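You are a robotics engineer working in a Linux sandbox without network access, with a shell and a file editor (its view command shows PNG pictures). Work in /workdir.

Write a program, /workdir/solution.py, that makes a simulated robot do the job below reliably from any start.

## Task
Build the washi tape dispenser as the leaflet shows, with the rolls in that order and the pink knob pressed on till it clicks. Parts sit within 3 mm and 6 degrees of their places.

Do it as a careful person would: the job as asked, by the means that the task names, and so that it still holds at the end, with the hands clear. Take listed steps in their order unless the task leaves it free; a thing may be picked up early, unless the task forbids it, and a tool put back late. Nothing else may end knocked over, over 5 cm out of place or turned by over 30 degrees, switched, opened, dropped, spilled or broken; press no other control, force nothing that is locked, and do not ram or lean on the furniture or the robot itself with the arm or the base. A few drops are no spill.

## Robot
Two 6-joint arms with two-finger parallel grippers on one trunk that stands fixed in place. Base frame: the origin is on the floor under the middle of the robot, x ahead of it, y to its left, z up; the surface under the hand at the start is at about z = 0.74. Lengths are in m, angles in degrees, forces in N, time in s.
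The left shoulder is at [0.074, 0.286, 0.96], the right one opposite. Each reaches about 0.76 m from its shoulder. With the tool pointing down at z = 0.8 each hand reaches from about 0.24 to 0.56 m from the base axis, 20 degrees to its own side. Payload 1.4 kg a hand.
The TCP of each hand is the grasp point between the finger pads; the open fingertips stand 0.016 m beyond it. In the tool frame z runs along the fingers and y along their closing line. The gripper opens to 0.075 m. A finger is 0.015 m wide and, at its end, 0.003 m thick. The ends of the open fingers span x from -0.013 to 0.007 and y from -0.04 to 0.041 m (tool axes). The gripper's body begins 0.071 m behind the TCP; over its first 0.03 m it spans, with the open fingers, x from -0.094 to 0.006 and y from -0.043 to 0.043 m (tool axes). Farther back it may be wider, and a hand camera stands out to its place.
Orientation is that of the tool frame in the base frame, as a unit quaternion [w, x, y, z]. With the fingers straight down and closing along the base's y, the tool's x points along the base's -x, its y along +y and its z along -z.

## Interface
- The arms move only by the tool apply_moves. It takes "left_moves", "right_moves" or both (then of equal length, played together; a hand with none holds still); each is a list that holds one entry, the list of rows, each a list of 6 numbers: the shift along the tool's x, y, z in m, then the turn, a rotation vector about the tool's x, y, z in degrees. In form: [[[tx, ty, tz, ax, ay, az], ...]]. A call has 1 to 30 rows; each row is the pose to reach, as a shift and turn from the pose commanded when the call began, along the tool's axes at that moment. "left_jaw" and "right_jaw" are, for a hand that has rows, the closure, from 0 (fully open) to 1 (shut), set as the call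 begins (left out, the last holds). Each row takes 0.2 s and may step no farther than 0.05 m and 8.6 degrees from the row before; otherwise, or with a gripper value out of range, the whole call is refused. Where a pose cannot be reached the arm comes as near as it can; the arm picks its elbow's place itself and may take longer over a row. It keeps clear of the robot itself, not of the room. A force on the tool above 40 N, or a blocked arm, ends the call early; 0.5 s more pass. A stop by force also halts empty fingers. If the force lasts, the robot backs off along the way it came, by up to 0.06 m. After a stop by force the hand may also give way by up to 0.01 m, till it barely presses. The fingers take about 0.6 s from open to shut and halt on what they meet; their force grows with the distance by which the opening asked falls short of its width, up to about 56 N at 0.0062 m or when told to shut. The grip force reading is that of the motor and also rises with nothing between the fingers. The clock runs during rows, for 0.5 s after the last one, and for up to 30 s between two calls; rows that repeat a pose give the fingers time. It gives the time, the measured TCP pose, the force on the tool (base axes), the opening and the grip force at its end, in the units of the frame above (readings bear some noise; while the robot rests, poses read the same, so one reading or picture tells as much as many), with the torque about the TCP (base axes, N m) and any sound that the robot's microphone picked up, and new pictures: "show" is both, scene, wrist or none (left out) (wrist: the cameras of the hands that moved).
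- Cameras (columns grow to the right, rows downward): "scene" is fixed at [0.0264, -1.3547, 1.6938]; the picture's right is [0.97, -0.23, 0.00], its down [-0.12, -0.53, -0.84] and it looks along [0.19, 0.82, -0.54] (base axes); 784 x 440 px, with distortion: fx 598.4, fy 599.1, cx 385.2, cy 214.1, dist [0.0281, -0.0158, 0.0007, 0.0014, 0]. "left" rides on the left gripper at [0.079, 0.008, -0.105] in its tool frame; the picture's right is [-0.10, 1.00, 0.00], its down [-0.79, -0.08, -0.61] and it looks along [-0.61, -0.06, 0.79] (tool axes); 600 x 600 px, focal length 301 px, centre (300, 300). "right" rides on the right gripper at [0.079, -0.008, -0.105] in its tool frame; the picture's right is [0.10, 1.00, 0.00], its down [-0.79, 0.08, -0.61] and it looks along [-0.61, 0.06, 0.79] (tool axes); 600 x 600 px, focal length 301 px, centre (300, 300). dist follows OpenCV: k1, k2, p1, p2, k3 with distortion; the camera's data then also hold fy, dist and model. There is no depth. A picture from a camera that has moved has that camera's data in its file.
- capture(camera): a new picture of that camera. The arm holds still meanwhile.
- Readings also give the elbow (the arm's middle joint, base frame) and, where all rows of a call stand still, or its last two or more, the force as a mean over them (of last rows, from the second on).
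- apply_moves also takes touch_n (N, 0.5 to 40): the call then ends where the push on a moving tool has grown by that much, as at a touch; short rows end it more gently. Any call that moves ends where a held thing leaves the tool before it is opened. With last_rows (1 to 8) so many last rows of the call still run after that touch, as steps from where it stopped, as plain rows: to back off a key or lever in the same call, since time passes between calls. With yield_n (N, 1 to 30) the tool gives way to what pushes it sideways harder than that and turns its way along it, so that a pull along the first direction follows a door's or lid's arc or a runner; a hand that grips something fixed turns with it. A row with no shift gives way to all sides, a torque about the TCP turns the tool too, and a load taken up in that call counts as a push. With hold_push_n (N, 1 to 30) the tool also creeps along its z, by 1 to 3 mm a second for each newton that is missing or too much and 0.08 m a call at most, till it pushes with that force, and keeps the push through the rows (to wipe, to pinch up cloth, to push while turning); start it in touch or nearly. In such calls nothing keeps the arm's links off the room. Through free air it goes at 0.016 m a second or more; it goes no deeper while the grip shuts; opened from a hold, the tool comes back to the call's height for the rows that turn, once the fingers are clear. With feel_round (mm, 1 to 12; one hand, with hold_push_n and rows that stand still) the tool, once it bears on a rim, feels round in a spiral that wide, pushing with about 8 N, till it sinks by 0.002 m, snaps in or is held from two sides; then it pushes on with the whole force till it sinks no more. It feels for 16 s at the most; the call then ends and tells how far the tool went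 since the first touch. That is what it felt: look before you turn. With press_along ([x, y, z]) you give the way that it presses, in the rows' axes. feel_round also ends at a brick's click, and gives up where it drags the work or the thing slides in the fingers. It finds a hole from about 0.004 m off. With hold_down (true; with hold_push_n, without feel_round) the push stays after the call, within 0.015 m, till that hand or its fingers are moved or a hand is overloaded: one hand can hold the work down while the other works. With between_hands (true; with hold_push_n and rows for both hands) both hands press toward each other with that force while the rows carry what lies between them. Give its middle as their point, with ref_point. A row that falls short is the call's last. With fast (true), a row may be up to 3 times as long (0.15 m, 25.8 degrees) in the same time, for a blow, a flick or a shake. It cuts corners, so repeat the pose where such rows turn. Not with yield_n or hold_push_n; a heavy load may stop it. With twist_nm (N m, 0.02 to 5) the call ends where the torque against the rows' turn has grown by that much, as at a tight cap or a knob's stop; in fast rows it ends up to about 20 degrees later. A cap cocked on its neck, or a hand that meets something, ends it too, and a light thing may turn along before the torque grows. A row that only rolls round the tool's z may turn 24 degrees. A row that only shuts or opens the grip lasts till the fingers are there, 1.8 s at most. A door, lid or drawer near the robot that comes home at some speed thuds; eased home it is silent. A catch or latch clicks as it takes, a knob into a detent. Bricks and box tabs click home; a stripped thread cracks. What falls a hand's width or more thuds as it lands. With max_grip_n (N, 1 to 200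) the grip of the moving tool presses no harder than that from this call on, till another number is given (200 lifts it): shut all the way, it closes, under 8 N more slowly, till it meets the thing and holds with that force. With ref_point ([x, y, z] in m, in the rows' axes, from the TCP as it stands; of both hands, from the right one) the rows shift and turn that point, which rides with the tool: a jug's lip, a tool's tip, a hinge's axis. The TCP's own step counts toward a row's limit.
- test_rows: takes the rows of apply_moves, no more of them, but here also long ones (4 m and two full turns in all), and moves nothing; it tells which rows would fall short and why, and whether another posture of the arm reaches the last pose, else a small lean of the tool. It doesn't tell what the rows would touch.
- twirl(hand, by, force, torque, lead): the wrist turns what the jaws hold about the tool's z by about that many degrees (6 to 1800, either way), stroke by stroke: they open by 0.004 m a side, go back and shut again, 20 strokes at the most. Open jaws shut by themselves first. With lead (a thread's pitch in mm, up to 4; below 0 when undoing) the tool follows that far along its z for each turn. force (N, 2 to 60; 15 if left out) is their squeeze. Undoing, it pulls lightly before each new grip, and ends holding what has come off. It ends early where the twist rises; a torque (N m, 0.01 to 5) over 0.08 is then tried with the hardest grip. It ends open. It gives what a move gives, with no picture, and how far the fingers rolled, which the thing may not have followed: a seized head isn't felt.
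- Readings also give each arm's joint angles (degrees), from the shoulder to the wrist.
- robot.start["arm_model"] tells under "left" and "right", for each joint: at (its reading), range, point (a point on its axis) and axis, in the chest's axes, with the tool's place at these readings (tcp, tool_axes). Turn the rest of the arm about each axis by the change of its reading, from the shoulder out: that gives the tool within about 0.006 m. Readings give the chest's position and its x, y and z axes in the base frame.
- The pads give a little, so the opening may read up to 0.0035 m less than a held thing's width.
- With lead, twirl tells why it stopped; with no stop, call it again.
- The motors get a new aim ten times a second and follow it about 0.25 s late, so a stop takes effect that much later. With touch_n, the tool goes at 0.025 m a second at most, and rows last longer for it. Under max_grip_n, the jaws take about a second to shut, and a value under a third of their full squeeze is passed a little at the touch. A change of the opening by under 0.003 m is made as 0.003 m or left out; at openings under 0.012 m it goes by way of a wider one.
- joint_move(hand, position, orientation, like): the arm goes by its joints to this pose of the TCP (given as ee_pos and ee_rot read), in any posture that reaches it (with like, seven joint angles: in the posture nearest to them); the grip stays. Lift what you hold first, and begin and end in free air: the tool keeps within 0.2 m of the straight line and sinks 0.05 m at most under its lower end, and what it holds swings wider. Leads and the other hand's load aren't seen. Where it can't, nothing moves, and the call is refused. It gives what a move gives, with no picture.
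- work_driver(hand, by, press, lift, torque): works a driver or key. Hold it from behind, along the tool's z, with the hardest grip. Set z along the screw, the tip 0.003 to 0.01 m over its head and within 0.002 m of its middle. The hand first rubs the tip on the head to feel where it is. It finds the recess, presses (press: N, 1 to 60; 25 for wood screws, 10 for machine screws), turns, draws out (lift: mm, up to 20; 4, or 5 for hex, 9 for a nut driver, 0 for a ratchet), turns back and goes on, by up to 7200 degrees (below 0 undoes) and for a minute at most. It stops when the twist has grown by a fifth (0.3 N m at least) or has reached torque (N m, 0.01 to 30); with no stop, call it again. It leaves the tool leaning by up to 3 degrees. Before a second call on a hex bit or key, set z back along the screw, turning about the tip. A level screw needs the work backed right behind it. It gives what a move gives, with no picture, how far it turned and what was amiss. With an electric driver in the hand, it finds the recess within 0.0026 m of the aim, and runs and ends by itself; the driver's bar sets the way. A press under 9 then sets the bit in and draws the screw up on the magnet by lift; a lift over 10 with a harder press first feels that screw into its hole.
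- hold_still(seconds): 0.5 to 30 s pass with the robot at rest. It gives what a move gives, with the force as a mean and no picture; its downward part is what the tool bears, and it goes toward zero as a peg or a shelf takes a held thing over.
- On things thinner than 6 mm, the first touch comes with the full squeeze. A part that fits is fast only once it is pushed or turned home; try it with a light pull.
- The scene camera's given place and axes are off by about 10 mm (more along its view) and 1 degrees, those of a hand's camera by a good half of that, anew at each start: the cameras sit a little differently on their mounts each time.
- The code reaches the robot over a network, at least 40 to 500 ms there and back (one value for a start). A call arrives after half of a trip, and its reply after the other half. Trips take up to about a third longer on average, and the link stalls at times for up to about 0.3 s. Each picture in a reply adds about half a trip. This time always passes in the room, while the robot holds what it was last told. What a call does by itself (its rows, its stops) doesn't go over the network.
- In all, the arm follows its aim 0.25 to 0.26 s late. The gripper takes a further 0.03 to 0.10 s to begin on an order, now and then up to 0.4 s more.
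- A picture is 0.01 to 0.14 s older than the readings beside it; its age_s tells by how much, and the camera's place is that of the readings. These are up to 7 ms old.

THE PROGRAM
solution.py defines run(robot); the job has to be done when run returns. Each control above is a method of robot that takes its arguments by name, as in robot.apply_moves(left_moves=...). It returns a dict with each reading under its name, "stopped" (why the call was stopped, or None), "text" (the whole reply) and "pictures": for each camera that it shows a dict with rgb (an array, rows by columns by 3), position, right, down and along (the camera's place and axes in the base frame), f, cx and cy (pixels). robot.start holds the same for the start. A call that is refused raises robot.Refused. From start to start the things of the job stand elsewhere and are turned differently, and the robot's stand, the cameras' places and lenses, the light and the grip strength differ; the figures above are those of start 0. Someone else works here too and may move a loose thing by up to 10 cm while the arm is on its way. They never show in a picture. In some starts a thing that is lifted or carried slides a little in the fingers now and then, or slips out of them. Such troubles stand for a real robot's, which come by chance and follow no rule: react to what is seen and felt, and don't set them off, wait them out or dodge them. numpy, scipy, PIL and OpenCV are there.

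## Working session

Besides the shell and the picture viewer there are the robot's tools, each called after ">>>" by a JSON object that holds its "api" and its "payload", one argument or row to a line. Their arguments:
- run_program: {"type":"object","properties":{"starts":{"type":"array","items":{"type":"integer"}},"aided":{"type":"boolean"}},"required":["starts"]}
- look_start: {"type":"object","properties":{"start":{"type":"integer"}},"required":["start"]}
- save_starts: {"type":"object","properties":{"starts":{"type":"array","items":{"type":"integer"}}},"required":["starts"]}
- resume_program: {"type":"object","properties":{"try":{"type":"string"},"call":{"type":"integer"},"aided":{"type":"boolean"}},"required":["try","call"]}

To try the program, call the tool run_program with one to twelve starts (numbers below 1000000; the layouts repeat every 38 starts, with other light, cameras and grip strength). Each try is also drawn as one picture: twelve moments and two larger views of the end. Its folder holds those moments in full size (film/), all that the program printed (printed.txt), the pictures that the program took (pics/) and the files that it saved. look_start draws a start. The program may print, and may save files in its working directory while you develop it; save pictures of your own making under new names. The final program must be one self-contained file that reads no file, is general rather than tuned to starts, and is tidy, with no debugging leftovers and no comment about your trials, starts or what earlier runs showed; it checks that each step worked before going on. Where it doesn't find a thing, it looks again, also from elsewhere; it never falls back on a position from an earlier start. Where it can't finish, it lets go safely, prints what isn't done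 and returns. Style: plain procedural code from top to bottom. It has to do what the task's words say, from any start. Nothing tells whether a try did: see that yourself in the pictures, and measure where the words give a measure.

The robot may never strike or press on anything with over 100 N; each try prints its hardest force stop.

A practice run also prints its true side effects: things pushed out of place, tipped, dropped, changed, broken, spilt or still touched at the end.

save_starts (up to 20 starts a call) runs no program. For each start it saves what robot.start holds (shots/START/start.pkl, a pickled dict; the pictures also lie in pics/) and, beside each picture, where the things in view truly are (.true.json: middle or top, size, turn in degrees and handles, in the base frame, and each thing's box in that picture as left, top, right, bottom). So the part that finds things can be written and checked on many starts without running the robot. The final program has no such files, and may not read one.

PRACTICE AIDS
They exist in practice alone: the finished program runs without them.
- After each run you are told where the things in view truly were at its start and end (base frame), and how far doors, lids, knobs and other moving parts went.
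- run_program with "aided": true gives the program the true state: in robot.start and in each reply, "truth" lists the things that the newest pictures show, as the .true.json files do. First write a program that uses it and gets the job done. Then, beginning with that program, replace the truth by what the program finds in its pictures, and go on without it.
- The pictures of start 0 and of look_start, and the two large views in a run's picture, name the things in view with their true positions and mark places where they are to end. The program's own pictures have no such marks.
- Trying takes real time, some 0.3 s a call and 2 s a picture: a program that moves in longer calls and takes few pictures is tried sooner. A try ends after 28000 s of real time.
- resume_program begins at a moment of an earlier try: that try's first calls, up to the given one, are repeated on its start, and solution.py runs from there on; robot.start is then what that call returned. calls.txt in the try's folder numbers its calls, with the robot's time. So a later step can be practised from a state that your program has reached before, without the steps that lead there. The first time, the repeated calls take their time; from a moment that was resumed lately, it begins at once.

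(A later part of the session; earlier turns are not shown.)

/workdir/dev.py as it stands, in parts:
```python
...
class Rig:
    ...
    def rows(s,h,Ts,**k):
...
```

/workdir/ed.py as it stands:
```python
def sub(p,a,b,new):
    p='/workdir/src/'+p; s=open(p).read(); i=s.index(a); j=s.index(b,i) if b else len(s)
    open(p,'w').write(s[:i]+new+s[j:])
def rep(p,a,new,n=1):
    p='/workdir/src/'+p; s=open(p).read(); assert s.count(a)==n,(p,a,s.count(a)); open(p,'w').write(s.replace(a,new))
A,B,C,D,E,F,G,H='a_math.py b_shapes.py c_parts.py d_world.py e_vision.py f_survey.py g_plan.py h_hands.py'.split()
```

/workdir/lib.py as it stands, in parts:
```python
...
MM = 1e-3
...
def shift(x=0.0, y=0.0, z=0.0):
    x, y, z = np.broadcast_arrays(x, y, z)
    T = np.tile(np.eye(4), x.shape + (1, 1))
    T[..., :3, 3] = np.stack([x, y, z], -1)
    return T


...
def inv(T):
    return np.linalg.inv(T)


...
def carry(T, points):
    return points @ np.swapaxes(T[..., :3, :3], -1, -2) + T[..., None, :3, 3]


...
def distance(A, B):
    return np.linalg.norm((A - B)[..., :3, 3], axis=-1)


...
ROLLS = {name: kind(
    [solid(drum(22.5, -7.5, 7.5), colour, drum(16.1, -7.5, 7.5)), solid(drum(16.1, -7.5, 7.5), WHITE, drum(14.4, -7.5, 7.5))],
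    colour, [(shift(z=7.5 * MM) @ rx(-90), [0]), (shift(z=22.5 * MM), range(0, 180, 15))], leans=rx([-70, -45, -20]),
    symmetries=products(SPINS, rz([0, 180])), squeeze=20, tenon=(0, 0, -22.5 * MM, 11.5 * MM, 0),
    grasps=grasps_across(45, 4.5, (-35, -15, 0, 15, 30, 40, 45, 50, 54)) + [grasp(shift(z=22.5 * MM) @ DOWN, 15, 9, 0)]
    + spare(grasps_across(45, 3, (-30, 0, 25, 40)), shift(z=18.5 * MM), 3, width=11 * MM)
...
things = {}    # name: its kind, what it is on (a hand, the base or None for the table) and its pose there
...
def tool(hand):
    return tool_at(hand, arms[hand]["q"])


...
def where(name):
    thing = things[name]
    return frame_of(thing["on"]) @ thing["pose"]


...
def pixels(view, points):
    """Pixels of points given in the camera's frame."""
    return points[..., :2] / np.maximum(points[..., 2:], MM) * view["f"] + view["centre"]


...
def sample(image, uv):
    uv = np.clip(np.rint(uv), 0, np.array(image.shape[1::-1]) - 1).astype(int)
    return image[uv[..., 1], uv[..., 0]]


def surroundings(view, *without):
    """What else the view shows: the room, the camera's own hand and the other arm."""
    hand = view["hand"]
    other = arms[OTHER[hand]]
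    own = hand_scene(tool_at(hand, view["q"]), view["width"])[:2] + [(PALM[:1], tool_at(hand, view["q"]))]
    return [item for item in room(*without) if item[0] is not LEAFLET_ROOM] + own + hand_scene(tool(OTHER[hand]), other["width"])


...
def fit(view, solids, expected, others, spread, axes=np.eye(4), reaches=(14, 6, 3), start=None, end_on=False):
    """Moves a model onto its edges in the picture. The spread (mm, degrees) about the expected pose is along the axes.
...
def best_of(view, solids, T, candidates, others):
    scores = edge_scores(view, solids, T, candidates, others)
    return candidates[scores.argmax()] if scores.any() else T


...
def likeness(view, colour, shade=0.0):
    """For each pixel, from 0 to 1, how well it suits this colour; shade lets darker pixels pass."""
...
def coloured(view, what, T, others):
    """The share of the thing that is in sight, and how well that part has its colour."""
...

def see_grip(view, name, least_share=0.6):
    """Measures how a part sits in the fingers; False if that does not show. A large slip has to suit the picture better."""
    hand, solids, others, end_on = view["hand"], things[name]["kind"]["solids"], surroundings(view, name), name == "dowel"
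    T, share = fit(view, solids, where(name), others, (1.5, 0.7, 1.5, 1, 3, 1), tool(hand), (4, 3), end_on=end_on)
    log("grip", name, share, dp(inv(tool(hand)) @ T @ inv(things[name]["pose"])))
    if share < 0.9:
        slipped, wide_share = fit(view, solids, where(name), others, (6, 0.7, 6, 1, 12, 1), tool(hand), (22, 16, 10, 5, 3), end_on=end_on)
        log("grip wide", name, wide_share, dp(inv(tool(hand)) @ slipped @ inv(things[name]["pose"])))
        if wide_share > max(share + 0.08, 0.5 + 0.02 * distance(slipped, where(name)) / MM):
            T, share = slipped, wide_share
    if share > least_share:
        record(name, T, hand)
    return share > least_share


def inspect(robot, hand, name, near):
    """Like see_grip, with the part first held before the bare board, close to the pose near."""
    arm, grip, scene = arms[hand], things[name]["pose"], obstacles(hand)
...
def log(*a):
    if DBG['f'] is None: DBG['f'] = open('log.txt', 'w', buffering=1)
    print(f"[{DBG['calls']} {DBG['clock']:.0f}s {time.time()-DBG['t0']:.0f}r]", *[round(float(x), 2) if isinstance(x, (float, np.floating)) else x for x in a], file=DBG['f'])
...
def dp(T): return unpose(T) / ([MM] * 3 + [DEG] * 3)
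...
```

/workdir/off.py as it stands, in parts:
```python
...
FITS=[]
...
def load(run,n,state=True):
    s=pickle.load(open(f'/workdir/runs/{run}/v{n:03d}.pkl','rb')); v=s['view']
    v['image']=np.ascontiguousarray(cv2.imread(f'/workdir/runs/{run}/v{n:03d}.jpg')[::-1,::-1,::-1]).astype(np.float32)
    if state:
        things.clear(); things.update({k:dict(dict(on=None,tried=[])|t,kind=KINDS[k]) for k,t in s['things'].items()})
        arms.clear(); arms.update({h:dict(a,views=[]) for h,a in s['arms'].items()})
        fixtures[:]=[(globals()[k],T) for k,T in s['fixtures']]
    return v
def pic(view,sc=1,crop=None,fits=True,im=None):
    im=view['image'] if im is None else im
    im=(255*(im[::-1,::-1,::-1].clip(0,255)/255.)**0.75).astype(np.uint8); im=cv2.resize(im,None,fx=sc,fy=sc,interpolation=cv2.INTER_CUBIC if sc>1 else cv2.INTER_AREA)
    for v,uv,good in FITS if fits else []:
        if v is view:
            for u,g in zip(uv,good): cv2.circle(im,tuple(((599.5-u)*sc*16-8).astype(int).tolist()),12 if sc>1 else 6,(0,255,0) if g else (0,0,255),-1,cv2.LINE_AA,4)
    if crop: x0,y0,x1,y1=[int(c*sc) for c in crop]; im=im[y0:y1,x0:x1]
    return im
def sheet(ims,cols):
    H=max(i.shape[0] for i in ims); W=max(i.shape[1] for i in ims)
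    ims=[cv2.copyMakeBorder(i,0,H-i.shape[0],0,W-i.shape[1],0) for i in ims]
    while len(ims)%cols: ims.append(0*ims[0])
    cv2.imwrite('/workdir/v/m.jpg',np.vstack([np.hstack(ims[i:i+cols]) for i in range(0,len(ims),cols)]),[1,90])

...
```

```bash
cd /workdir && grep -n "def measure" -A22 src/f_survey.py | head -50; cat off.py; python3 show.py 068_start82019 3 0.8 74 75 76 77 78 79
```

```text
149:def measure(view, name, expected, spread, search=False, end_on=False, enough=0.3):
150-    """A thing's pose near where it is expected, or with search farther off, and from 0 to 1 how surely it is there.
151-
152-    It is less sure where a smaller share of the thing than enough is in sight.
153-    """
154-    what, others = things[name]["kind"], surroundings(view, name)
155-    T, share = fit(view, what["solids"], expected, others, spread, reaches=(8, 5, 3), end_on=end_on)
156-    if search and share < 0.9:
157-        wide = np.array(spread) * [2, 2, 1, 2.5, 2.5, 2]
158-        far, far_share = fit(view, what["solids"], expected, others, wide, reaches=(24, 16, 10, 5, 3), end_on=end_on)
159-        if far_share > share + 0.04:
160-            T, share = far, far_share
161-    in_sight, match = coloured(view, what, T, others)
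162-    log("measure", name, share, in_sight, match, unpose(T @ shift(*-expected[:3, 3]) @ inv(expected @ shift(*-expected[:3, 3])))[3:] / DEG, (T - expected)[:3, 3] / MM)
163-    return T, share * min(1, match / (0.45 if what["hollow"] else 0.7)) * min(1, in_sight / enough)
164-
165-
166-def sightings(views, name, rests, heights=(0,)):
167-    """Where the views seem to show a loose part: pairs of sureness and pose, the surest first."""
168-    what, found = things[name]["kind"], []
169-    scene = room(name)
170-    taken = [item for item in scene if any(item[0] is thing["kind"]["solids"] for thing in things.values())]
171-    for height in heights:
import os,sys
exec(open('/workdir/lib.py').read())
FITS=[]
def log(*a):
    if VERB: print(*[round(float(x),2) if isinstance(x,(float,np.floating)) else x for x in a])
VERB=False
def log_fit(view,T,points,good): FITS.append((view,pixels(view,carry(inv(view['camera'])@T,points)),good))
KINDS={"base": BASE, "dowel": DOWEL, "left cheek": CHEEK, "right cheek": CHEEK, "bar": BAR, "knob": KNOB, **ROLLS}
def load(run,n,state=True):
    s=pickle.load(open(f'/workdir/runs/{run}/v{n:03d}.pkl','rb')); v=s['view']
    v['image']=np.ascontiguousarray(cv2.imread(f'/workdir/runs/{run}/v{n:03d}.jpg')[::-1,::-1,::-1]).astype(np.float32)
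    if state:
        things.clear(); things.update({k:dict(dict(on=None,tried=[])|t,kind=KINDS[k]) for k,t in s['things'].items()})
        arms.clear(); arms.update({h:dict(a,views=[]) for h,a in s['arms'].items()})
        fixtures[:]=[(globals()[k],T) for k,T in s['fixtures']]
    return v
def pic(view,sc=1,crop=None,fits=True,im=None):
    im=view['image'] if im is None else im
    im=(255*(im[::-1,::-1,::-1].clip(0,255)/255.)**0.75).astype(np.uint8); im=cv2.resize(im,None,fx=sc,fy=sc,interpolation=cv2.INTER_CUBIC if sc>1 else cv2.INTER_AREA)
    for v,uv,good in FITS if fits else []:
        if v is view:
            for u,g in zip(uv,good): cv2.circle(im,tuple(((599.5-u)*sc*16-8).astype(int).tolist()),12 if sc>1 else 6,(0,255,0) if g else (0,0,255),-1,cv2.LINE_AA,4)
    if crop: x0,y0,x1,y1=[int(c*sc) for c in crop]; im=im[y0:y1,x0:x1]
    return im
def sheet(ims,cols):
    H=max(i.shape[0] for i in ims); W=max(i.shape[1] for i in ims)
    ims=[cv2.copyMakeBorder(i,0,H-i.shape[0],0,W-i.shape[1],0) for i in ims]
    while len(ims)%cols: ims.append(0*ims[0])
    cv2.imwrite('/workdir/v/m.jpg',np.vstack([np.hstack(ims[i:i+cols]) for i in range(0,len(ims),cols)]),[1,90])

LAY=pickle.load(open('/workdir/layouts.pkl','rb'))
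def layout(k):
    load('010_start0',19)
    for a in arms.values(): a.update(true_foot=a['foot'],offsets=np.zeros(6),q=a['park'],width=0.075)
    L=LAY[k]; get=lambda n:[t for t in L if t['name']==n]
    d=get('dowel')[0]['centre']; B=shift(d[0]+.163,d[1],BOARD_TOP); del fixtures[2:]
    for t in things.values(): t.update(on=None,pose=None)
    place_base(B); fixtures[3:]=[(LEAFLET_ROOM,B@shift(0.16,0,-.006))]
    things['dowel']['pose']=B@shift(-.163,0,.021); fixtures.append((DOWEL_RESTS,where('dowel')))
    for h in HANDS: things[h+' cheek']['pose']=B@shift(-.136,.17*SIDE[h],.033); fixtures.append((CHEEK_HOLDER,where(h+' cheek')))
    def tilt(t): return ry(-t['tilt'])
    for n,t in zip(ROLLS,get('patterned roll')): things[n]['pose']=shift(*t['centre'])@tilt(t)@rx(-90)
    for t in get('end knob'): things['knob']['pose']=shift(*t['centre'][:2],t['centre'][2]+.001)@tilt(t)@rx(-90)
    for t in get('tear bar'): things['bar']['pose']=shift(*t['centre'][:2],t['centre'][2]-.002*(t['tilt']<10))@rz(t['yaw']+90)@ry(t['tilt'])
```

View /workdir/v/m.jpg

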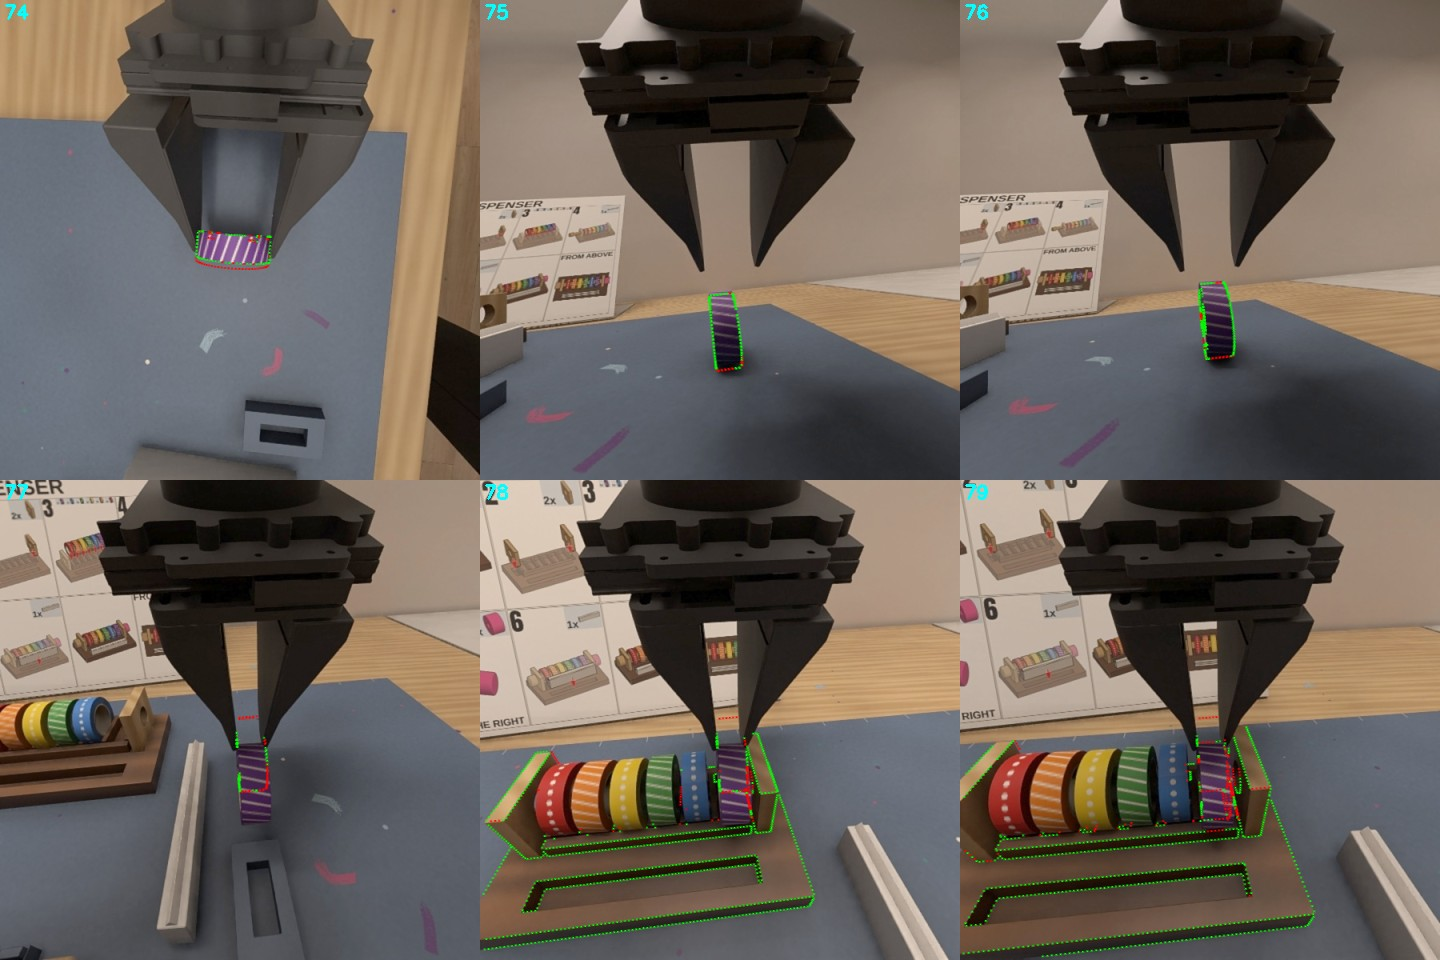

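```bash
cd /workdir && cat build.py; cat src/z_debug.py | head -40; python3 build.py; grep -h "plan \(red\|orange\|yellow\|green\|blue\|purple\)" runs/06[2-8]_*/log.txt | awk '{print $6,$7}' | sort | uniq -c | sort -rn | head -30
```

```text
import sys,glob
parts=sorted(glob.glob('/workdir/src/[a-y]_*.py'))+['/workdir/src/z_debug.py']
s=''.join(open(p).read() for p in parts)
open('/workdir/lib.py','w').write(s)
if len(sys.argv)>1: s+='\n\n'+open(sys.argv[1]).read()
else: s+='\n\n_run = run\ndef run(robot):\n    _run(Counting(robot))\n'
open('/workdir/solution.py','w').write(s)


# DEBUG
import pickle, time, os
np.set_printoptions(precision=2, suppress=True, linewidth=200)
DBG = dict(n=0, f=None, t0=time.time(), clock=0, calls=0, truth={})
def log(*a):
    if DBG['f'] is None: DBG['f'] = open('log.txt', 'w', buffering=1)
    print(f"[{DBG['calls']} {DBG['clock']:.0f}s {time.time()-DBG['t0']:.0f}r]", *[round(float(x), 2) if isinstance(x, (float, np.floating)) else x for x in a], file=DBG['f'])
def log_reply(hand, reply):
    DBG['clock'] = reply['clock']
    extra = [l for l in reply['text'].split('\n') if not l.startswith(('left_', 'right_', 'chest', 'clock', 'left joints allow', 'right joints allow', 'stops so far'))]
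    if extra: log('TEXT', hand, extra)
    a = arms[hand]
    with open('moves.txt', 'a') as f: print(DBG['calls'], hand, *np.r_[a['motors'] / DEG, (a['aim'] - a['motors']) / DEG, a['force'], reply[hand + '_torque'], tool(hand)[:3, 3] / MM, a['width'] / MM, reply[hand + '_grasp_force']].round(2), file=f)
def log_view(view):
    view['n'] = DBG['n']; DBG['n'] += 1
    log('VIEW', view['n'], view['hand'])
    cv2.imwrite(f"v{view['n']:03d}.jpg", view['image'][::-1, ::-1, ::-1].clip(0, 255).astype(np.uint8), [1, 95])
    state = dict(view={k: v for k, v in view.items() if k != 'image'}, things={n: {k: v for k, v in t.items() if k != 'kind'} for n, t in things.items()},
                 arms={h: {k: v for k, v in a.items() if k != 'views'} for h, a in arms.items()}, fixtures=[([k for k, v in globals().items() if v is s][0], T) for s, T in fixtures], calls=DBG['calls'])
    pickle.dump(state, open(f"v{view['n']:03d}.pkl", 'wb'))
    return view
def log_fit(view, T, points, good):
    if 'n' not in view: return
    with open(f"v{view['n']:03d}.fit", 'ab') as f: pickle.dump((pixels(view, carry(inv(view['camera']) @ T, points)), good), f)
def dp(T): return unpose(T) / ([MM] * 3 + [DEG] * 3)
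def dump_state():
    pickle.dump(dict(things={n: {k: v for k, v in t.items() if k != 'kind'} for n, t in things.items()}, arms={h: {k: v for k, v in a.items() if k != 'views'} for h, a in arms.items()},
                fixtures=[([k for k, v in globals().items() if v is s][0], T) for s, T in fixtures]), open(f"state{DBG['calls']:03d}.pkl", 'wb'))
    log('STATE', DBG['calls'])
class Counting:
    def __init__(s, r): s.r = r; s.start = r.start; s.Refused = r.Refused
    def __getattr__(s, k):
        f = getattr(s.r, k)
        def g(*a, **b):
            DBG['calls'] += 1
            return f(*a, **b)
        return g
    202 left 9
    172 right 9
    104 left 0
     99 right 7
     95 left 7
     89 right 0
      6 right 6
      5 left 6
      4 left 5
      3 left 4
      2 left 8
      1 right 8
      1 right 5
      1 right 4
      1 right 3
      1 right 16
      1 left 3
      1 left 2
      1 left 10
```

```bash
cd /workdir && cat > /tmp/cnt.py <<'E'
import glob,re
n=0;low=[]
for d in sorted(glob.glob('runs/06[2-8]_*')):
    try: L=open(d+'/log.txt').read().split('\n')
    except: continue
    view=None
    for i,l in enumerate(L):
        m=re.search(r'VIEW (\d+) (\w+)',l)
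        if m: view=int(m.group(1))
        m=re.search(r'\] grip (?!wide)(.+?) ([\d.]+) \[',l)
        if m:
            n+=1
            s=float(m.group(2)); w=re.search(r'grip wide .+? ([\d.]+) \[',L[i+1])
            w=float(w.group(1)) if w else s
            if max(s,w)<0.8: low.append((d[5:],view,m.group(1),s,w))
print(n,len(low))
import collections
print(collections.Counter(x[2] for x in low))
import pickle; pickle.dump(low,open('/tmp/low.pkl','wb'))
E
python3 /tmp/cnt.py; ls runs/068_start82019 | head -5; df -h /workdir | tail -1
```

```text
1915 681
Counter({'dowel': 139, 'bar': 119, 'purple': 110, 'green': 77, 'orange': 48, 'left cheek': 47, 'right cheek': 40, 'blue': 34, 'red': 33, 'yellow': 24, 'knob': 10})
calls.txt
film
film.png
log.txt
moves.txt
/dev/vda        252G   15G   68G  18% /
```

```bash
cd /workdir && cat > /tmp/slip.py <<'E'
exec(open('/workdir/off.py').read())
import time
def slip_search(view,name):
    hand=view['hand']; solids=things[name]['kind']['solids']; others=surroundings(view,name)
    steps=np.arange(-21,22,1.5)*MM
    W=where(name)
    moves=shift(*np.array([tool(hand)[:3,:3]@[x,0,z] for x in steps for z in steps]).T)
    start=best_of(view,solids,W,moves@W,others)
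    T,share=fit(view,solids,start,others,(3,0.7,3,1,6,1),tool(hand),(6,4,3))
    return T,share
if __name__=='__main__':
    ims=[]
    for n in (77,78,80,81,83):
        v=load('068_start82019',n); name='purple'; hand=v['hand']
        T0,s0=fit(v,ROLLS[name]['solids'],where(name),surroundings(v,name),(1.5,.7,1.5,1,3,1),tool(hand),(4,3)); FITS.clear()
        T,s=slip_search(v,name)
        print(n,s0,coloured(v,ROLLS[name],T0,surroundings(v,name)),s,coloured(v,ROLLS[name],T,surroundings(v,name)),(tool(hand)[:3,:3].T@(T-where(name))[:3,3]/MM).round(1))
        ims.append(pic(v,2,(220,240,420,480)))
    sheet(ims,5)
E
python3 /tmp/slip.py
```

```text
77 0.5689655172413793 (np.float64(1.0), np.float64(0.20183998405781092)) 0.4489795918367347 (np.float64(0.9866666666666667), np.float64(0.07807026625236504)) [-7.4 -0.3 -7.7]
78 0.5116279069767442 (np.float64(1.0), np.float64(0.19521565242290284)) 0.5294117647058824 (np.float64(0.9866666666666667), np.float64(0.03527174020949087)) [-12.8  -0.4 -11.7]
80 0.5166666666666667 (np.float64(1.0), np.float64(0.23303375410013116)) 0.5645161290322581 (np.float64(0.98), np.float64(0.04892540330570774)) [ -9.8  -0.1 -17.5]
81 0.6778523489932886 (np.float64(1.0), np.float64(0.20099038083172863)) 0.59375 (np.float64(0.9866666666666667), np.float64(0.05522118684916455)) [-20.5   0.4   5.6]
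83 0.7719298245614035 (np.float64(1.0), np.float64(0.26537195337580705)) 0.654320987654321 (np.float64(0.9933333333333333), np.float64(0.08340542113079212)) [-21.   -0.2  12.4]
```

View /workdir/v/m.jpg

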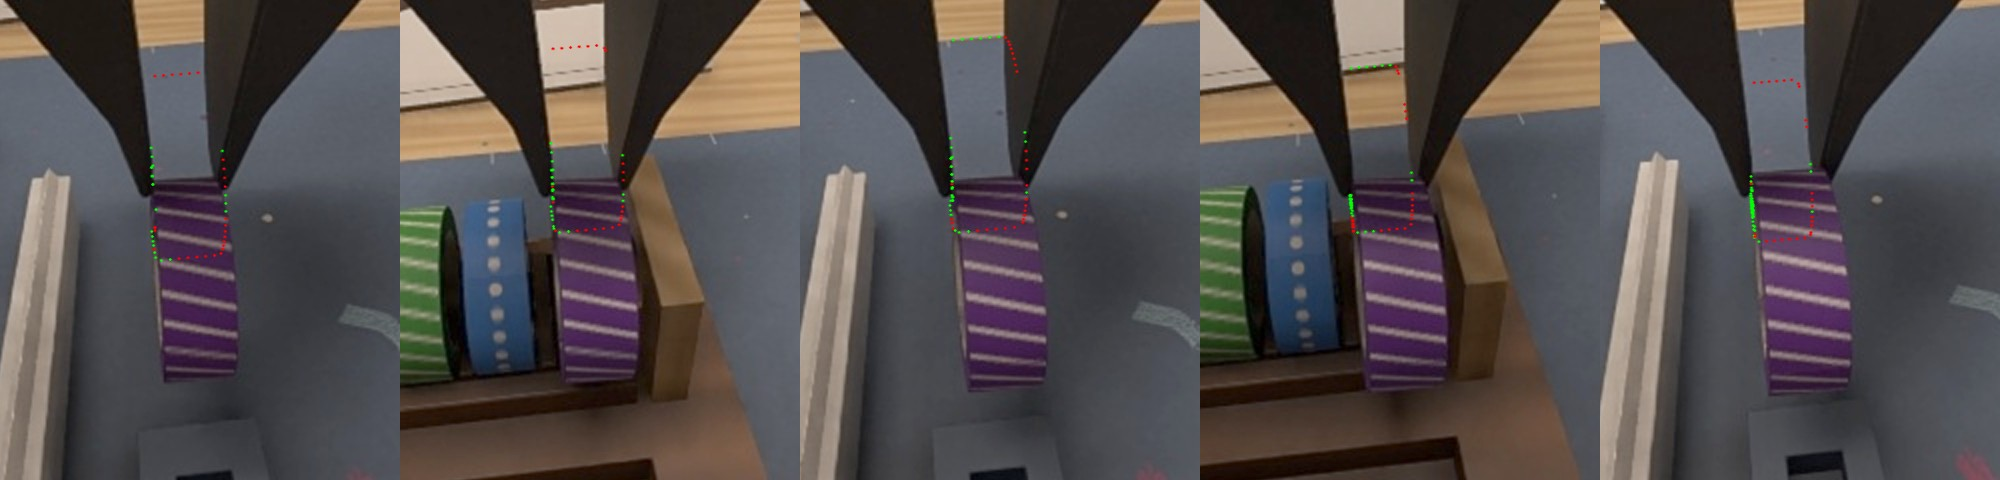

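```bash
cd /workdir && cat > /tmp/slip2.py <<'E'
exec(open('/workdir/off.py').read())
import time,glob,re
def slipped_roll(view,name):
    what,T=things[name]['kind'],where(name)
    x,z=np.mgrid[-24:25:2,-24:25:2].reshape(2,-1)*MM
    candidates=shift(*tool(view['hand'])[:3,:3]@[x,0*x,z])@T
    X=inv(view['camera'])@candidates
    match=sample(cv2.blur(likeness(view,what['colour'],0.6),(5,5)),pixels(view,carry(X,what['inner']))).mean(1)
    merit=(match-0.5*match.max())/(X[:,2,3]/X[:,2,3].mean())**2-1.5*np.hypot(x,z)
    k=merit.argmax()
    return candidates[k],match[k],match[len(x)//2]
if __name__=='__main__':
    out=[]
    for d in sorted(glob.glob('runs/06[578]_*')):
        L=open(d+'/log.txt').read().split('\n'); view=None
        for i,l in enumerate(L):
            m=re.search(r'VIEW (\d+) (\w+)',l)
            if m: view=int(m.group(1))
            m=re.search(r'\] grip (?!wide)(red|orange|yellow|green|blue|purple) ([\d.]+) \[',l)
            if m:
                v=load(d[5:],view); name=m.group(1); hand=v['hand']
                if things[name]['on']!=hand: continue
                C,best,here=slipped_roll(v,name)
                out.append((d[5:],view,name,float(m.group(2)),round(v['width']*1000),round(best,2),round(here,2),(tool(hand)[:3,:3].T@(C-where(name))[:3,3]/MM).round(0)))
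    pickle.dump(out,open('/tmp/slip.pkl','wb'))
    print(len(out))
    r=np.array([o[6]/max(o[5],1e-3) for o in out]); print(np.percentile(r,[1,2,5,10,25,50]))
    for o in sorted(out,key=lambda o:o[6]/max(o[5],1e-3))[:45]: print(*o)
E
time python3 /tmp/slip2.py
```

```text
657
[0.55 0.67 0.8  0.86 0.93 0.98]
067_start71009 75 purple 0.74 44 0.0 0.0 [0. 0. 0.]
068_start82015 80 purple 0.52 44 0.0 0.0 [0. 0. 0.]
067_start71014 45 orange 0.63 44 0.21 0.08 [ 8. -0.  6.]
068_start82033 34 red 0.69 44 0.07 0.03 [14. -0. -6.]
068_start82011 60 blue 0.43 44 0.08 0.04 [ 4. -0.  8.]
068_start82022 38 orange 0.56 44 0.24 0.12 [10. -0.  4.]
067_start71018 46 yellow 0.55 44 0.13 0.07 [ 8.  0. 10.]
067_start71021 68 purple 0.75 44 0.09 0.05 [ 2. -0.  4.]
068_start82008 47 yellow 0.59 44 0.07 0.04 [6. 0. 6.]
065_start61020 41 orange 0.59 44 0.27 0.16 [14.  0. -0.]
068_start82019 81 purple 0.66 14 0.57 0.37 [24.  0. -8.]
068_start82019 80 purple 0.53 14 0.59 0.39 [ 24.  -0. -10.]
068_start82003 71 purple 0.74 44 0.09 0.06 [ 6. -0.  6.]
068_start82019 78 purple 0.62 14 0.58 0.39 [22. -0. -6.]
068_start82003 64 blue 0.6 44 0.16 0.11 [4. 0. 2.]
067_start71009 46 yellow 0.53 44 0.23 0.16 [ 2.  0. 12.]
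065_start61034 87 purple 0.69 15 0.54 0.38 [8. 0. 4.]
068_start82019 77 purple 0.55 14 0.51 0.36 [22. -0. -6.]
068_start82015 38 orange 0.5 44 0.28 0.2 [-2. -0. 12.]
067_start71009 49 yellow 0.86 15 0.61 0.44 [ 8.  0. -4.]
065_start61034 88 purple 0.6 15 0.51 0.37 [ 8. -0.  4.]
068_start82019 83 purple 0.77 15 0.6 0.44 [ 24.   0. -10.]
068_start82028 77 purple 0.8 15 0.3 0.22 [-2. -0. -4.]
065_start61020 48 yellow 0.69 44 0.16 0.12 [ 6. -0.  6.]
068_start82015 45 yellow 0.54 44 0.04 0.03 [ 4. -0.  2.]
065_start700001 70 purple 0.55 15 0.37 0.28 [-0.  0. -8.]
068_start82000 55 green 0.88 15 0.34 0.26 [-4. -0.  2.]
065_start61034 85 purple 0.85 15 0.52 0.4 [6. 0. 6.]
065_start61034 81 purple 0.83 15 0.53 0.41 [2. 0. 8.]
067_start71009 48 yellow 0.9 15 0.63 0.49 [ 8.  0. -4.]
067_start71001 58 green 0.6 15 0.42 0.33 [-6.  0.  2.]
065_start777778 86 purple 0.63 15 0.61 0.48 [2. 0. 2.]
065_start61034 84 purple 0.85 15 0.53 0.42 [4. 0. 4.]
065_start777778 87 purple 0.63 15 0.55 0.44 [2. 0. 2.]
065_start500009 40 orange 0.87 15 0.56 0.45 [ 8. -0. -6.]
065_start61034 82 purple 0.76 15 0.51 0.41 [-0.  0. 12.]
065_start999983 48 yellow 0.87 15 0.51 0.41 [-4. -0. 16.]
067_start71024 54 yellow 0.79 15 0.51 0.41 [ 4.  0. -2.]
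065_start61034 58 green 0.77 15 0.46 0.37 [4. 0. 2.]
065_start700001 56 green 0.81 15 0.26 0.21 [-2.  0. -2.]
065_start777778 82 purple 0.66 44 0.47 0.38 [-4. -0. -4.]
065_start61034 75 purple 0.77 15 0.53 0.43 [4. 0. 4.]
065_start700001 55 green 0.79 15 0.32 0.26 [ 0.  0. -4.]
068_start82019 45 orange 0.86 15 0.64 0.52 [2. 0. 4.]
068_start82022 76 purple 0.52 15 0.32 0.26 [ -2.   0. -10.]
real	0m20.720s
user	0m17.799s
sys	0m2.454s
```

```bash
cd /workdir && cat > /tmp/slip3.py <<'E'
exec(open('/tmp/slip2.py').read().split("if __name__")[0])
out=pickle.load(open('/tmp/slip.pkl','rb')); rows=[]
for run,n,name,s,w,best,here,d in out:
    if w>20 or np.abs(d).max()<3: continue
    v=load(run,n); hand=v['hand']; solids=ROLLS[name]['solids']; others=surroundings(v,name); W=where(name)
    T,share=fit(v,solids,W,others,(1.5,.7,1.5,1,3,1),tool(hand),(4,3))
    if share<0.9:
        S,ws=fit(v,solids,W,others,(6,.7,6,1,12,1),tool(hand),(22,16,10,5,3))
        if ws>max(share+0.08,0.5+0.02*distance(S,W)/MM): T,share=S,ws
    C=slipped_roll(v,name)[0]
    FITS.clear()
    U,us=fit(v,solids,C,others,(4,.7,4,1,3,1),tool(hand),(8,5,3))
    f=lambda A:(tool(hand)[:3,:3].T@(A-W)[:3,3]/MM).round(0)[::2]
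    m0,m1=coloured(v,ROLLS[name],T,others)[1],coloured(v,ROLLS[name],U,others)[1]
    if np.abs(f(U)-f(T)).max()>2.5: rows.append((run,n,name,round(share,2),round(us,2),round(m0,2),round(m1,2),f(T),f(U),pic(v,2,(230,250,400,480))))
print(len(rows))
rows.sort(key=lambda r:-(r[4]*r[6])/(r[3]*r[5]+1e-3))
for r in rows[:30]: print(*r[:-1])
sheet([r[-1] for r in rows[:15]],5)
E
time python3 /tmp/slip3.py
```

```text
121
068_start82019 78 purple 0.51 0.69 0.2 0.67 [-0. -0.] [20. -3.]
068_start82019 80 purple 0.68 0.79 0.19 0.68 [-1.  0.] [21. -6.]
068_start82019 77 purple 0.57 0.83 0.2 0.55 [-0.  0.] [18. -2.]
068_start82019 81 purple 0.68 0.59 0.2 0.64 [0. 0.] [24. -7.]
067_start71031 71 purple 0.29 0.53 0.32 0.46 [-0.  0.] [5. 2.]
068_start82019 83 purple 0.77 0.79 0.27 0.65 [-0. -0.] [23. -9.]
065_start61034 87 purple 0.62 0.75 0.24 0.43 [-0.  0.] [5. 3.]
065_start850003 45 orange 0.67 0.86 0.32 0.49 [ 0. -1.] [4. 4.]
065_start850003 46 orange 0.67 0.71 0.3 0.5 [0. 0.] [5. 4.]
065_start61034 88 purple 0.59 0.43 0.19 0.45 [-1.  1.] [7. 2.]
067_start71009 48 yellow 0.91 0.96 0.37 0.58 [ 0. -0.] [4. 4.]
065_start912345 62 blue 0.86 0.85 0.2 0.32 [-1.  1.] [ 2. -6.]
067_start71009 71 blue 0.91 0.75 0.36 0.67 [-0.  0.] [16. -1.]
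065_start61034 81 purple 0.79 0.83 0.32 0.43 [-0.  0.] [2. 4.]
065_start61034 82 purple 0.5 0.34 0.26 0.53 [-0.  0.] [ 1. 12.]
065_start500009 40 orange 0.86 0.9 0.41 0.48 [ 2. -1.] [ 5. -1.]
068_start82033 52 yellow 0.97 0.93 0.39 0.49 [-0.  0.] [ 2. -4.]
065_start61034 78 purple 0.85 0.9 0.33 0.37 [ 0. -0.] [2. 3.]
067_start71027 58 yellow 0.91 0.96 0.39 0.43 [ 0. -1.] [3. 1.]
068_start82030 74 purple 0.5 0.53 0.49 0.53 [-0.  0.] [-4.  4.]
065_start61047 48 yellow 0.87 0.85 0.51 0.59 [ 0. -1.] [ 4. -2.]
068_start82003 74 purple 0.72 0.73 0.4 0.44 [-1.  0.] [-6.  8.]
067_start71014 40 red 0.9 0.98 0.73 0.74 [-0. -1.] [ 3. -0.]
068_start82019 39 red 0.84 0.71 0.36 0.47 [ 2. -1.] [ 5. -3.]
068_start82030 51 yellow 0.81 0.78 0.57 0.65 [-1.  0.] [-3. -3.]
068_start82008 65 blue 0.9 0.88 0.41 0.46 [-0.  0.] [ 3. -2.]
065_start604217 44 orange 0.64 0.66 0.53 0.56 [ 1. -0.] [ 3. -3.]
065_start61034 72 purple 0.73 0.73 0.33 0.36 [ 0. -4.] [ 2. -1.]
067_start71021 43 orange 0.85 0.82 0.47 0.53 [-0. -6.] [ 4. -5.]
065_start61034 85 purple 0.81 0.56 0.21 0.33 [-3.  3.] [3. 6.]
real	0m27.761s
user	0m27.554s
sys	0m0.500s
```

View /workdir/v/m.jpg

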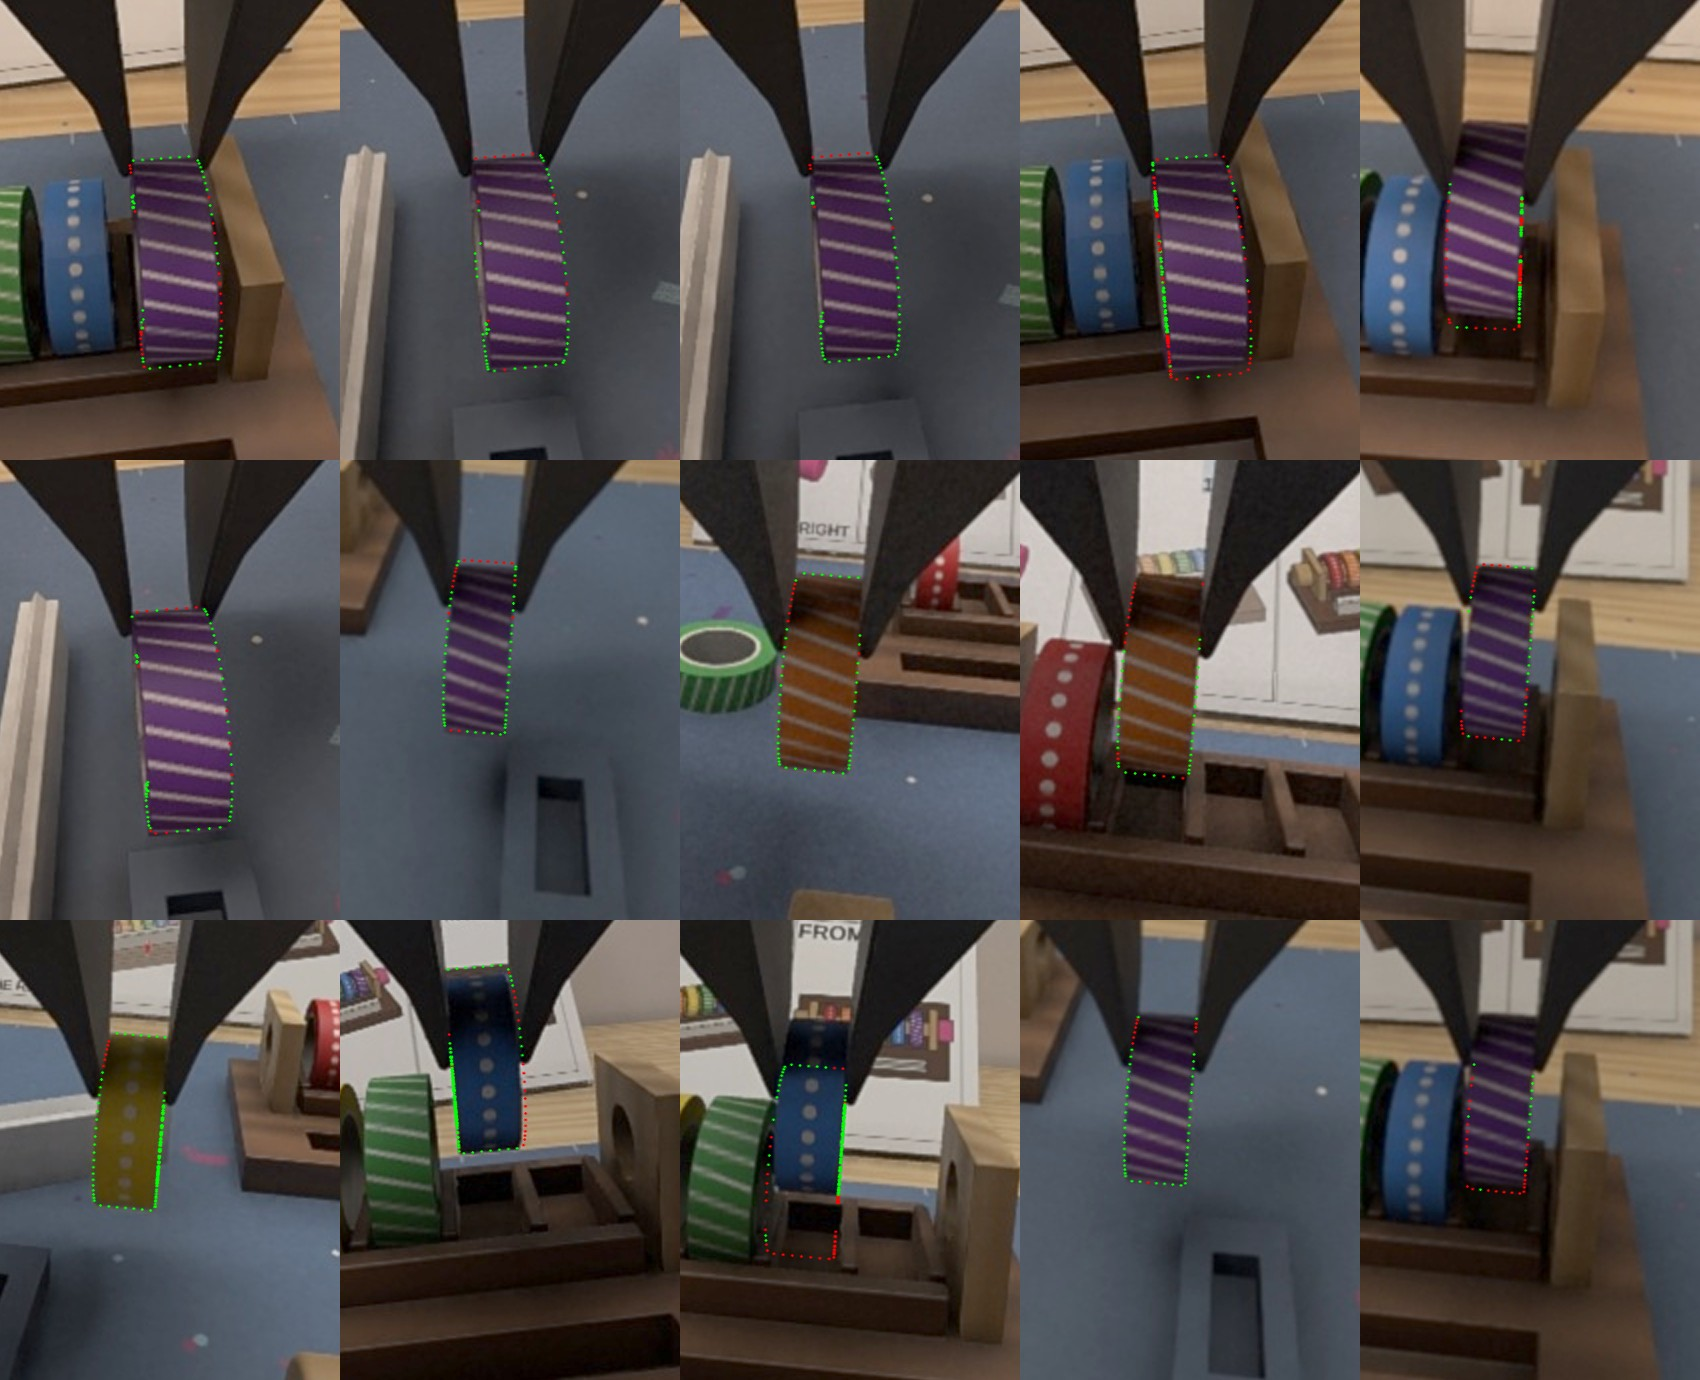

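```bash
cd /workdir && cp -r src src_068 && python3 - <<'E'
exec(open('/workdir/ed.py').read())
rep(H,'''def see_grip(view, name, least_share=0.6):''','''def by_colour(view, name):
    """Of the places to which a held part may have slid, the one where it covers the most of its colour in the picture."""
    what, (x, z) = things[name]["kind"], np.mgrid[-24:25:2, -24:25:2].reshape(2, -1) * MM
    candidates = shift(*tool(view["hand"])[:3, :3] @ [x, 0 * x, z]) @ where(name)
    X = inv(view["camera"]) @ candidates
    match = sample(cv2.blur(likeness(view, what["colour"], 0.6), (5, 5)), pixels(view, carry(X, what["inner"]))).mean(1)
    return candidates[np.argmax((match - 0.5 * match.max()) * (X[:, 2, 3].mean() / X[:, 2, 3]) ** 2 - 1.5 * np.hypot(x, z))]


def see_grip(view, name, least_share=0.6):''')
rep(H,'''            T, share = slipped, wide_share
    if share > least_share:''','''            T, share = slipped, wide_share
    if share < 0.9 and name in ROLLS and view["width"] < 0.02:
        slipped, wide_share = fit(view, solids, by_colour(view, name), others, (4, 0.7, 4, 1, 3, 1), tool(hand), (8, 5, 3))
        match, wide_match = [coloured(view, ROLLS[name], U, others)[1] for U in (T, slipped)]
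        log("grip colour", name, share, wide_share, match, wide_match, dp(inv(tool(hand)) @ slipped @ inv(things[name]["pose"])))
        if wide_share > share - 0.1 and wide_share * wide_match > 1.4 * share * match:
            T, share = slipped, wide_share
    if share > least_share:''')
E
python3 build.py && cat > /tmp/t.py <<'E'
exec(open('/workdir/off.py').read())
VERB=True
for n in (77,78,80,81):
    v=load('068_start82019',n); W=where('purple'); print(n,see_grip(v,'purple'),(where('purple')-W)[:3,3]/MM)
E
python3 /tmp/t.py; grep -h "FAILED" runs/06[4578]_*/log.txt | sed 's/.*FAILED //; s/\(red\|orange\|yellow\|green\|blue\|purple\)/roll/' | sort | uniq -c | sort -rn
```

```text
grip purple 0.57 [-0.34 -0.47  0.09  0.42 -0.03  0.61]
grip wide purple 0.6 [ 0.08 -0.55 -1.6   0.25 -0.22  0.46]
grip colour purple 0.57 0.83 0.2 0.55 [18.43  0.5  -1.89  0.08  0.03  0.63]
77 True [-18.26   0.1   -3.29]
grip purple 0.51 [-0.33 -0.47 -0.03  0.32 -0.02  0.09]
grip wide purple 0.57 [-1.29 -0.68  1.17  0.29 -0.07  0.19]
grip colour purple 0.51 0.69 0.2 0.67 [20.04  0.49 -2.97 -0.09 -0.    0.61]
78 True [-20.08   0.24  -2.72]
grip purple 0.52 [-0.22 -0.16 -0.1   1.51 -0.1  -0.02]
grip wide purple 0.68 [-0.9  -0.51  0.48  1.14 -0.47  0.31]
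grip colour purple 0.68 0.79 0.19 0.68 [21.19 -0.2  -5.73 -0.3   0.    0.14]
80 True [-21.94  -0.53   0.01]
grip purple 0.68 [ 0.11 -0.    0.5   0.33 -0.2   1.09]
grip wide purple 0.73 [ 3.61 -0.1   5.51  0.39 -7.65  0.89]
grip colour purple 0.68 0.59 0.2 0.64 [23.78  0.89 -7.4   0.43 -0.07  0.58]
81 False [0. 0. 0.]
     18 the roll slipped out of the fingers
     13 the roll is not where it was
     11 the roll is out of reach
      8 the roll is not in sight
      7 out of reach
      4 the dowel is not where it was
      3 something lies where the bar was to be set down
      2 the knob slipped out of the fingers
      2 the fingers missed the roll
      2 the fingers do not get round the roll
      2 the bar is not where it was
      2 the bar has moved
      1 the roll has moved
      1 the left cheek slipped out of the fingers
      1 the knob is not where it was
      1 the fingers missed the dowel
      1 the fingers do not get round the knob
      1 the dowel is not in sight
      1 the dowel is not home
      1 the bar lies the other way round
      1 the bar does not sit right in the fingers
      1 the bar does not go in
      1 stopped on the way: stopped in row 20 (right hand): the force on the tool passed its limit at 40 N (the readings are from after the stop); the commanded pose is now the measuroll one
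      1 something lies where the dowel was to be set down
```

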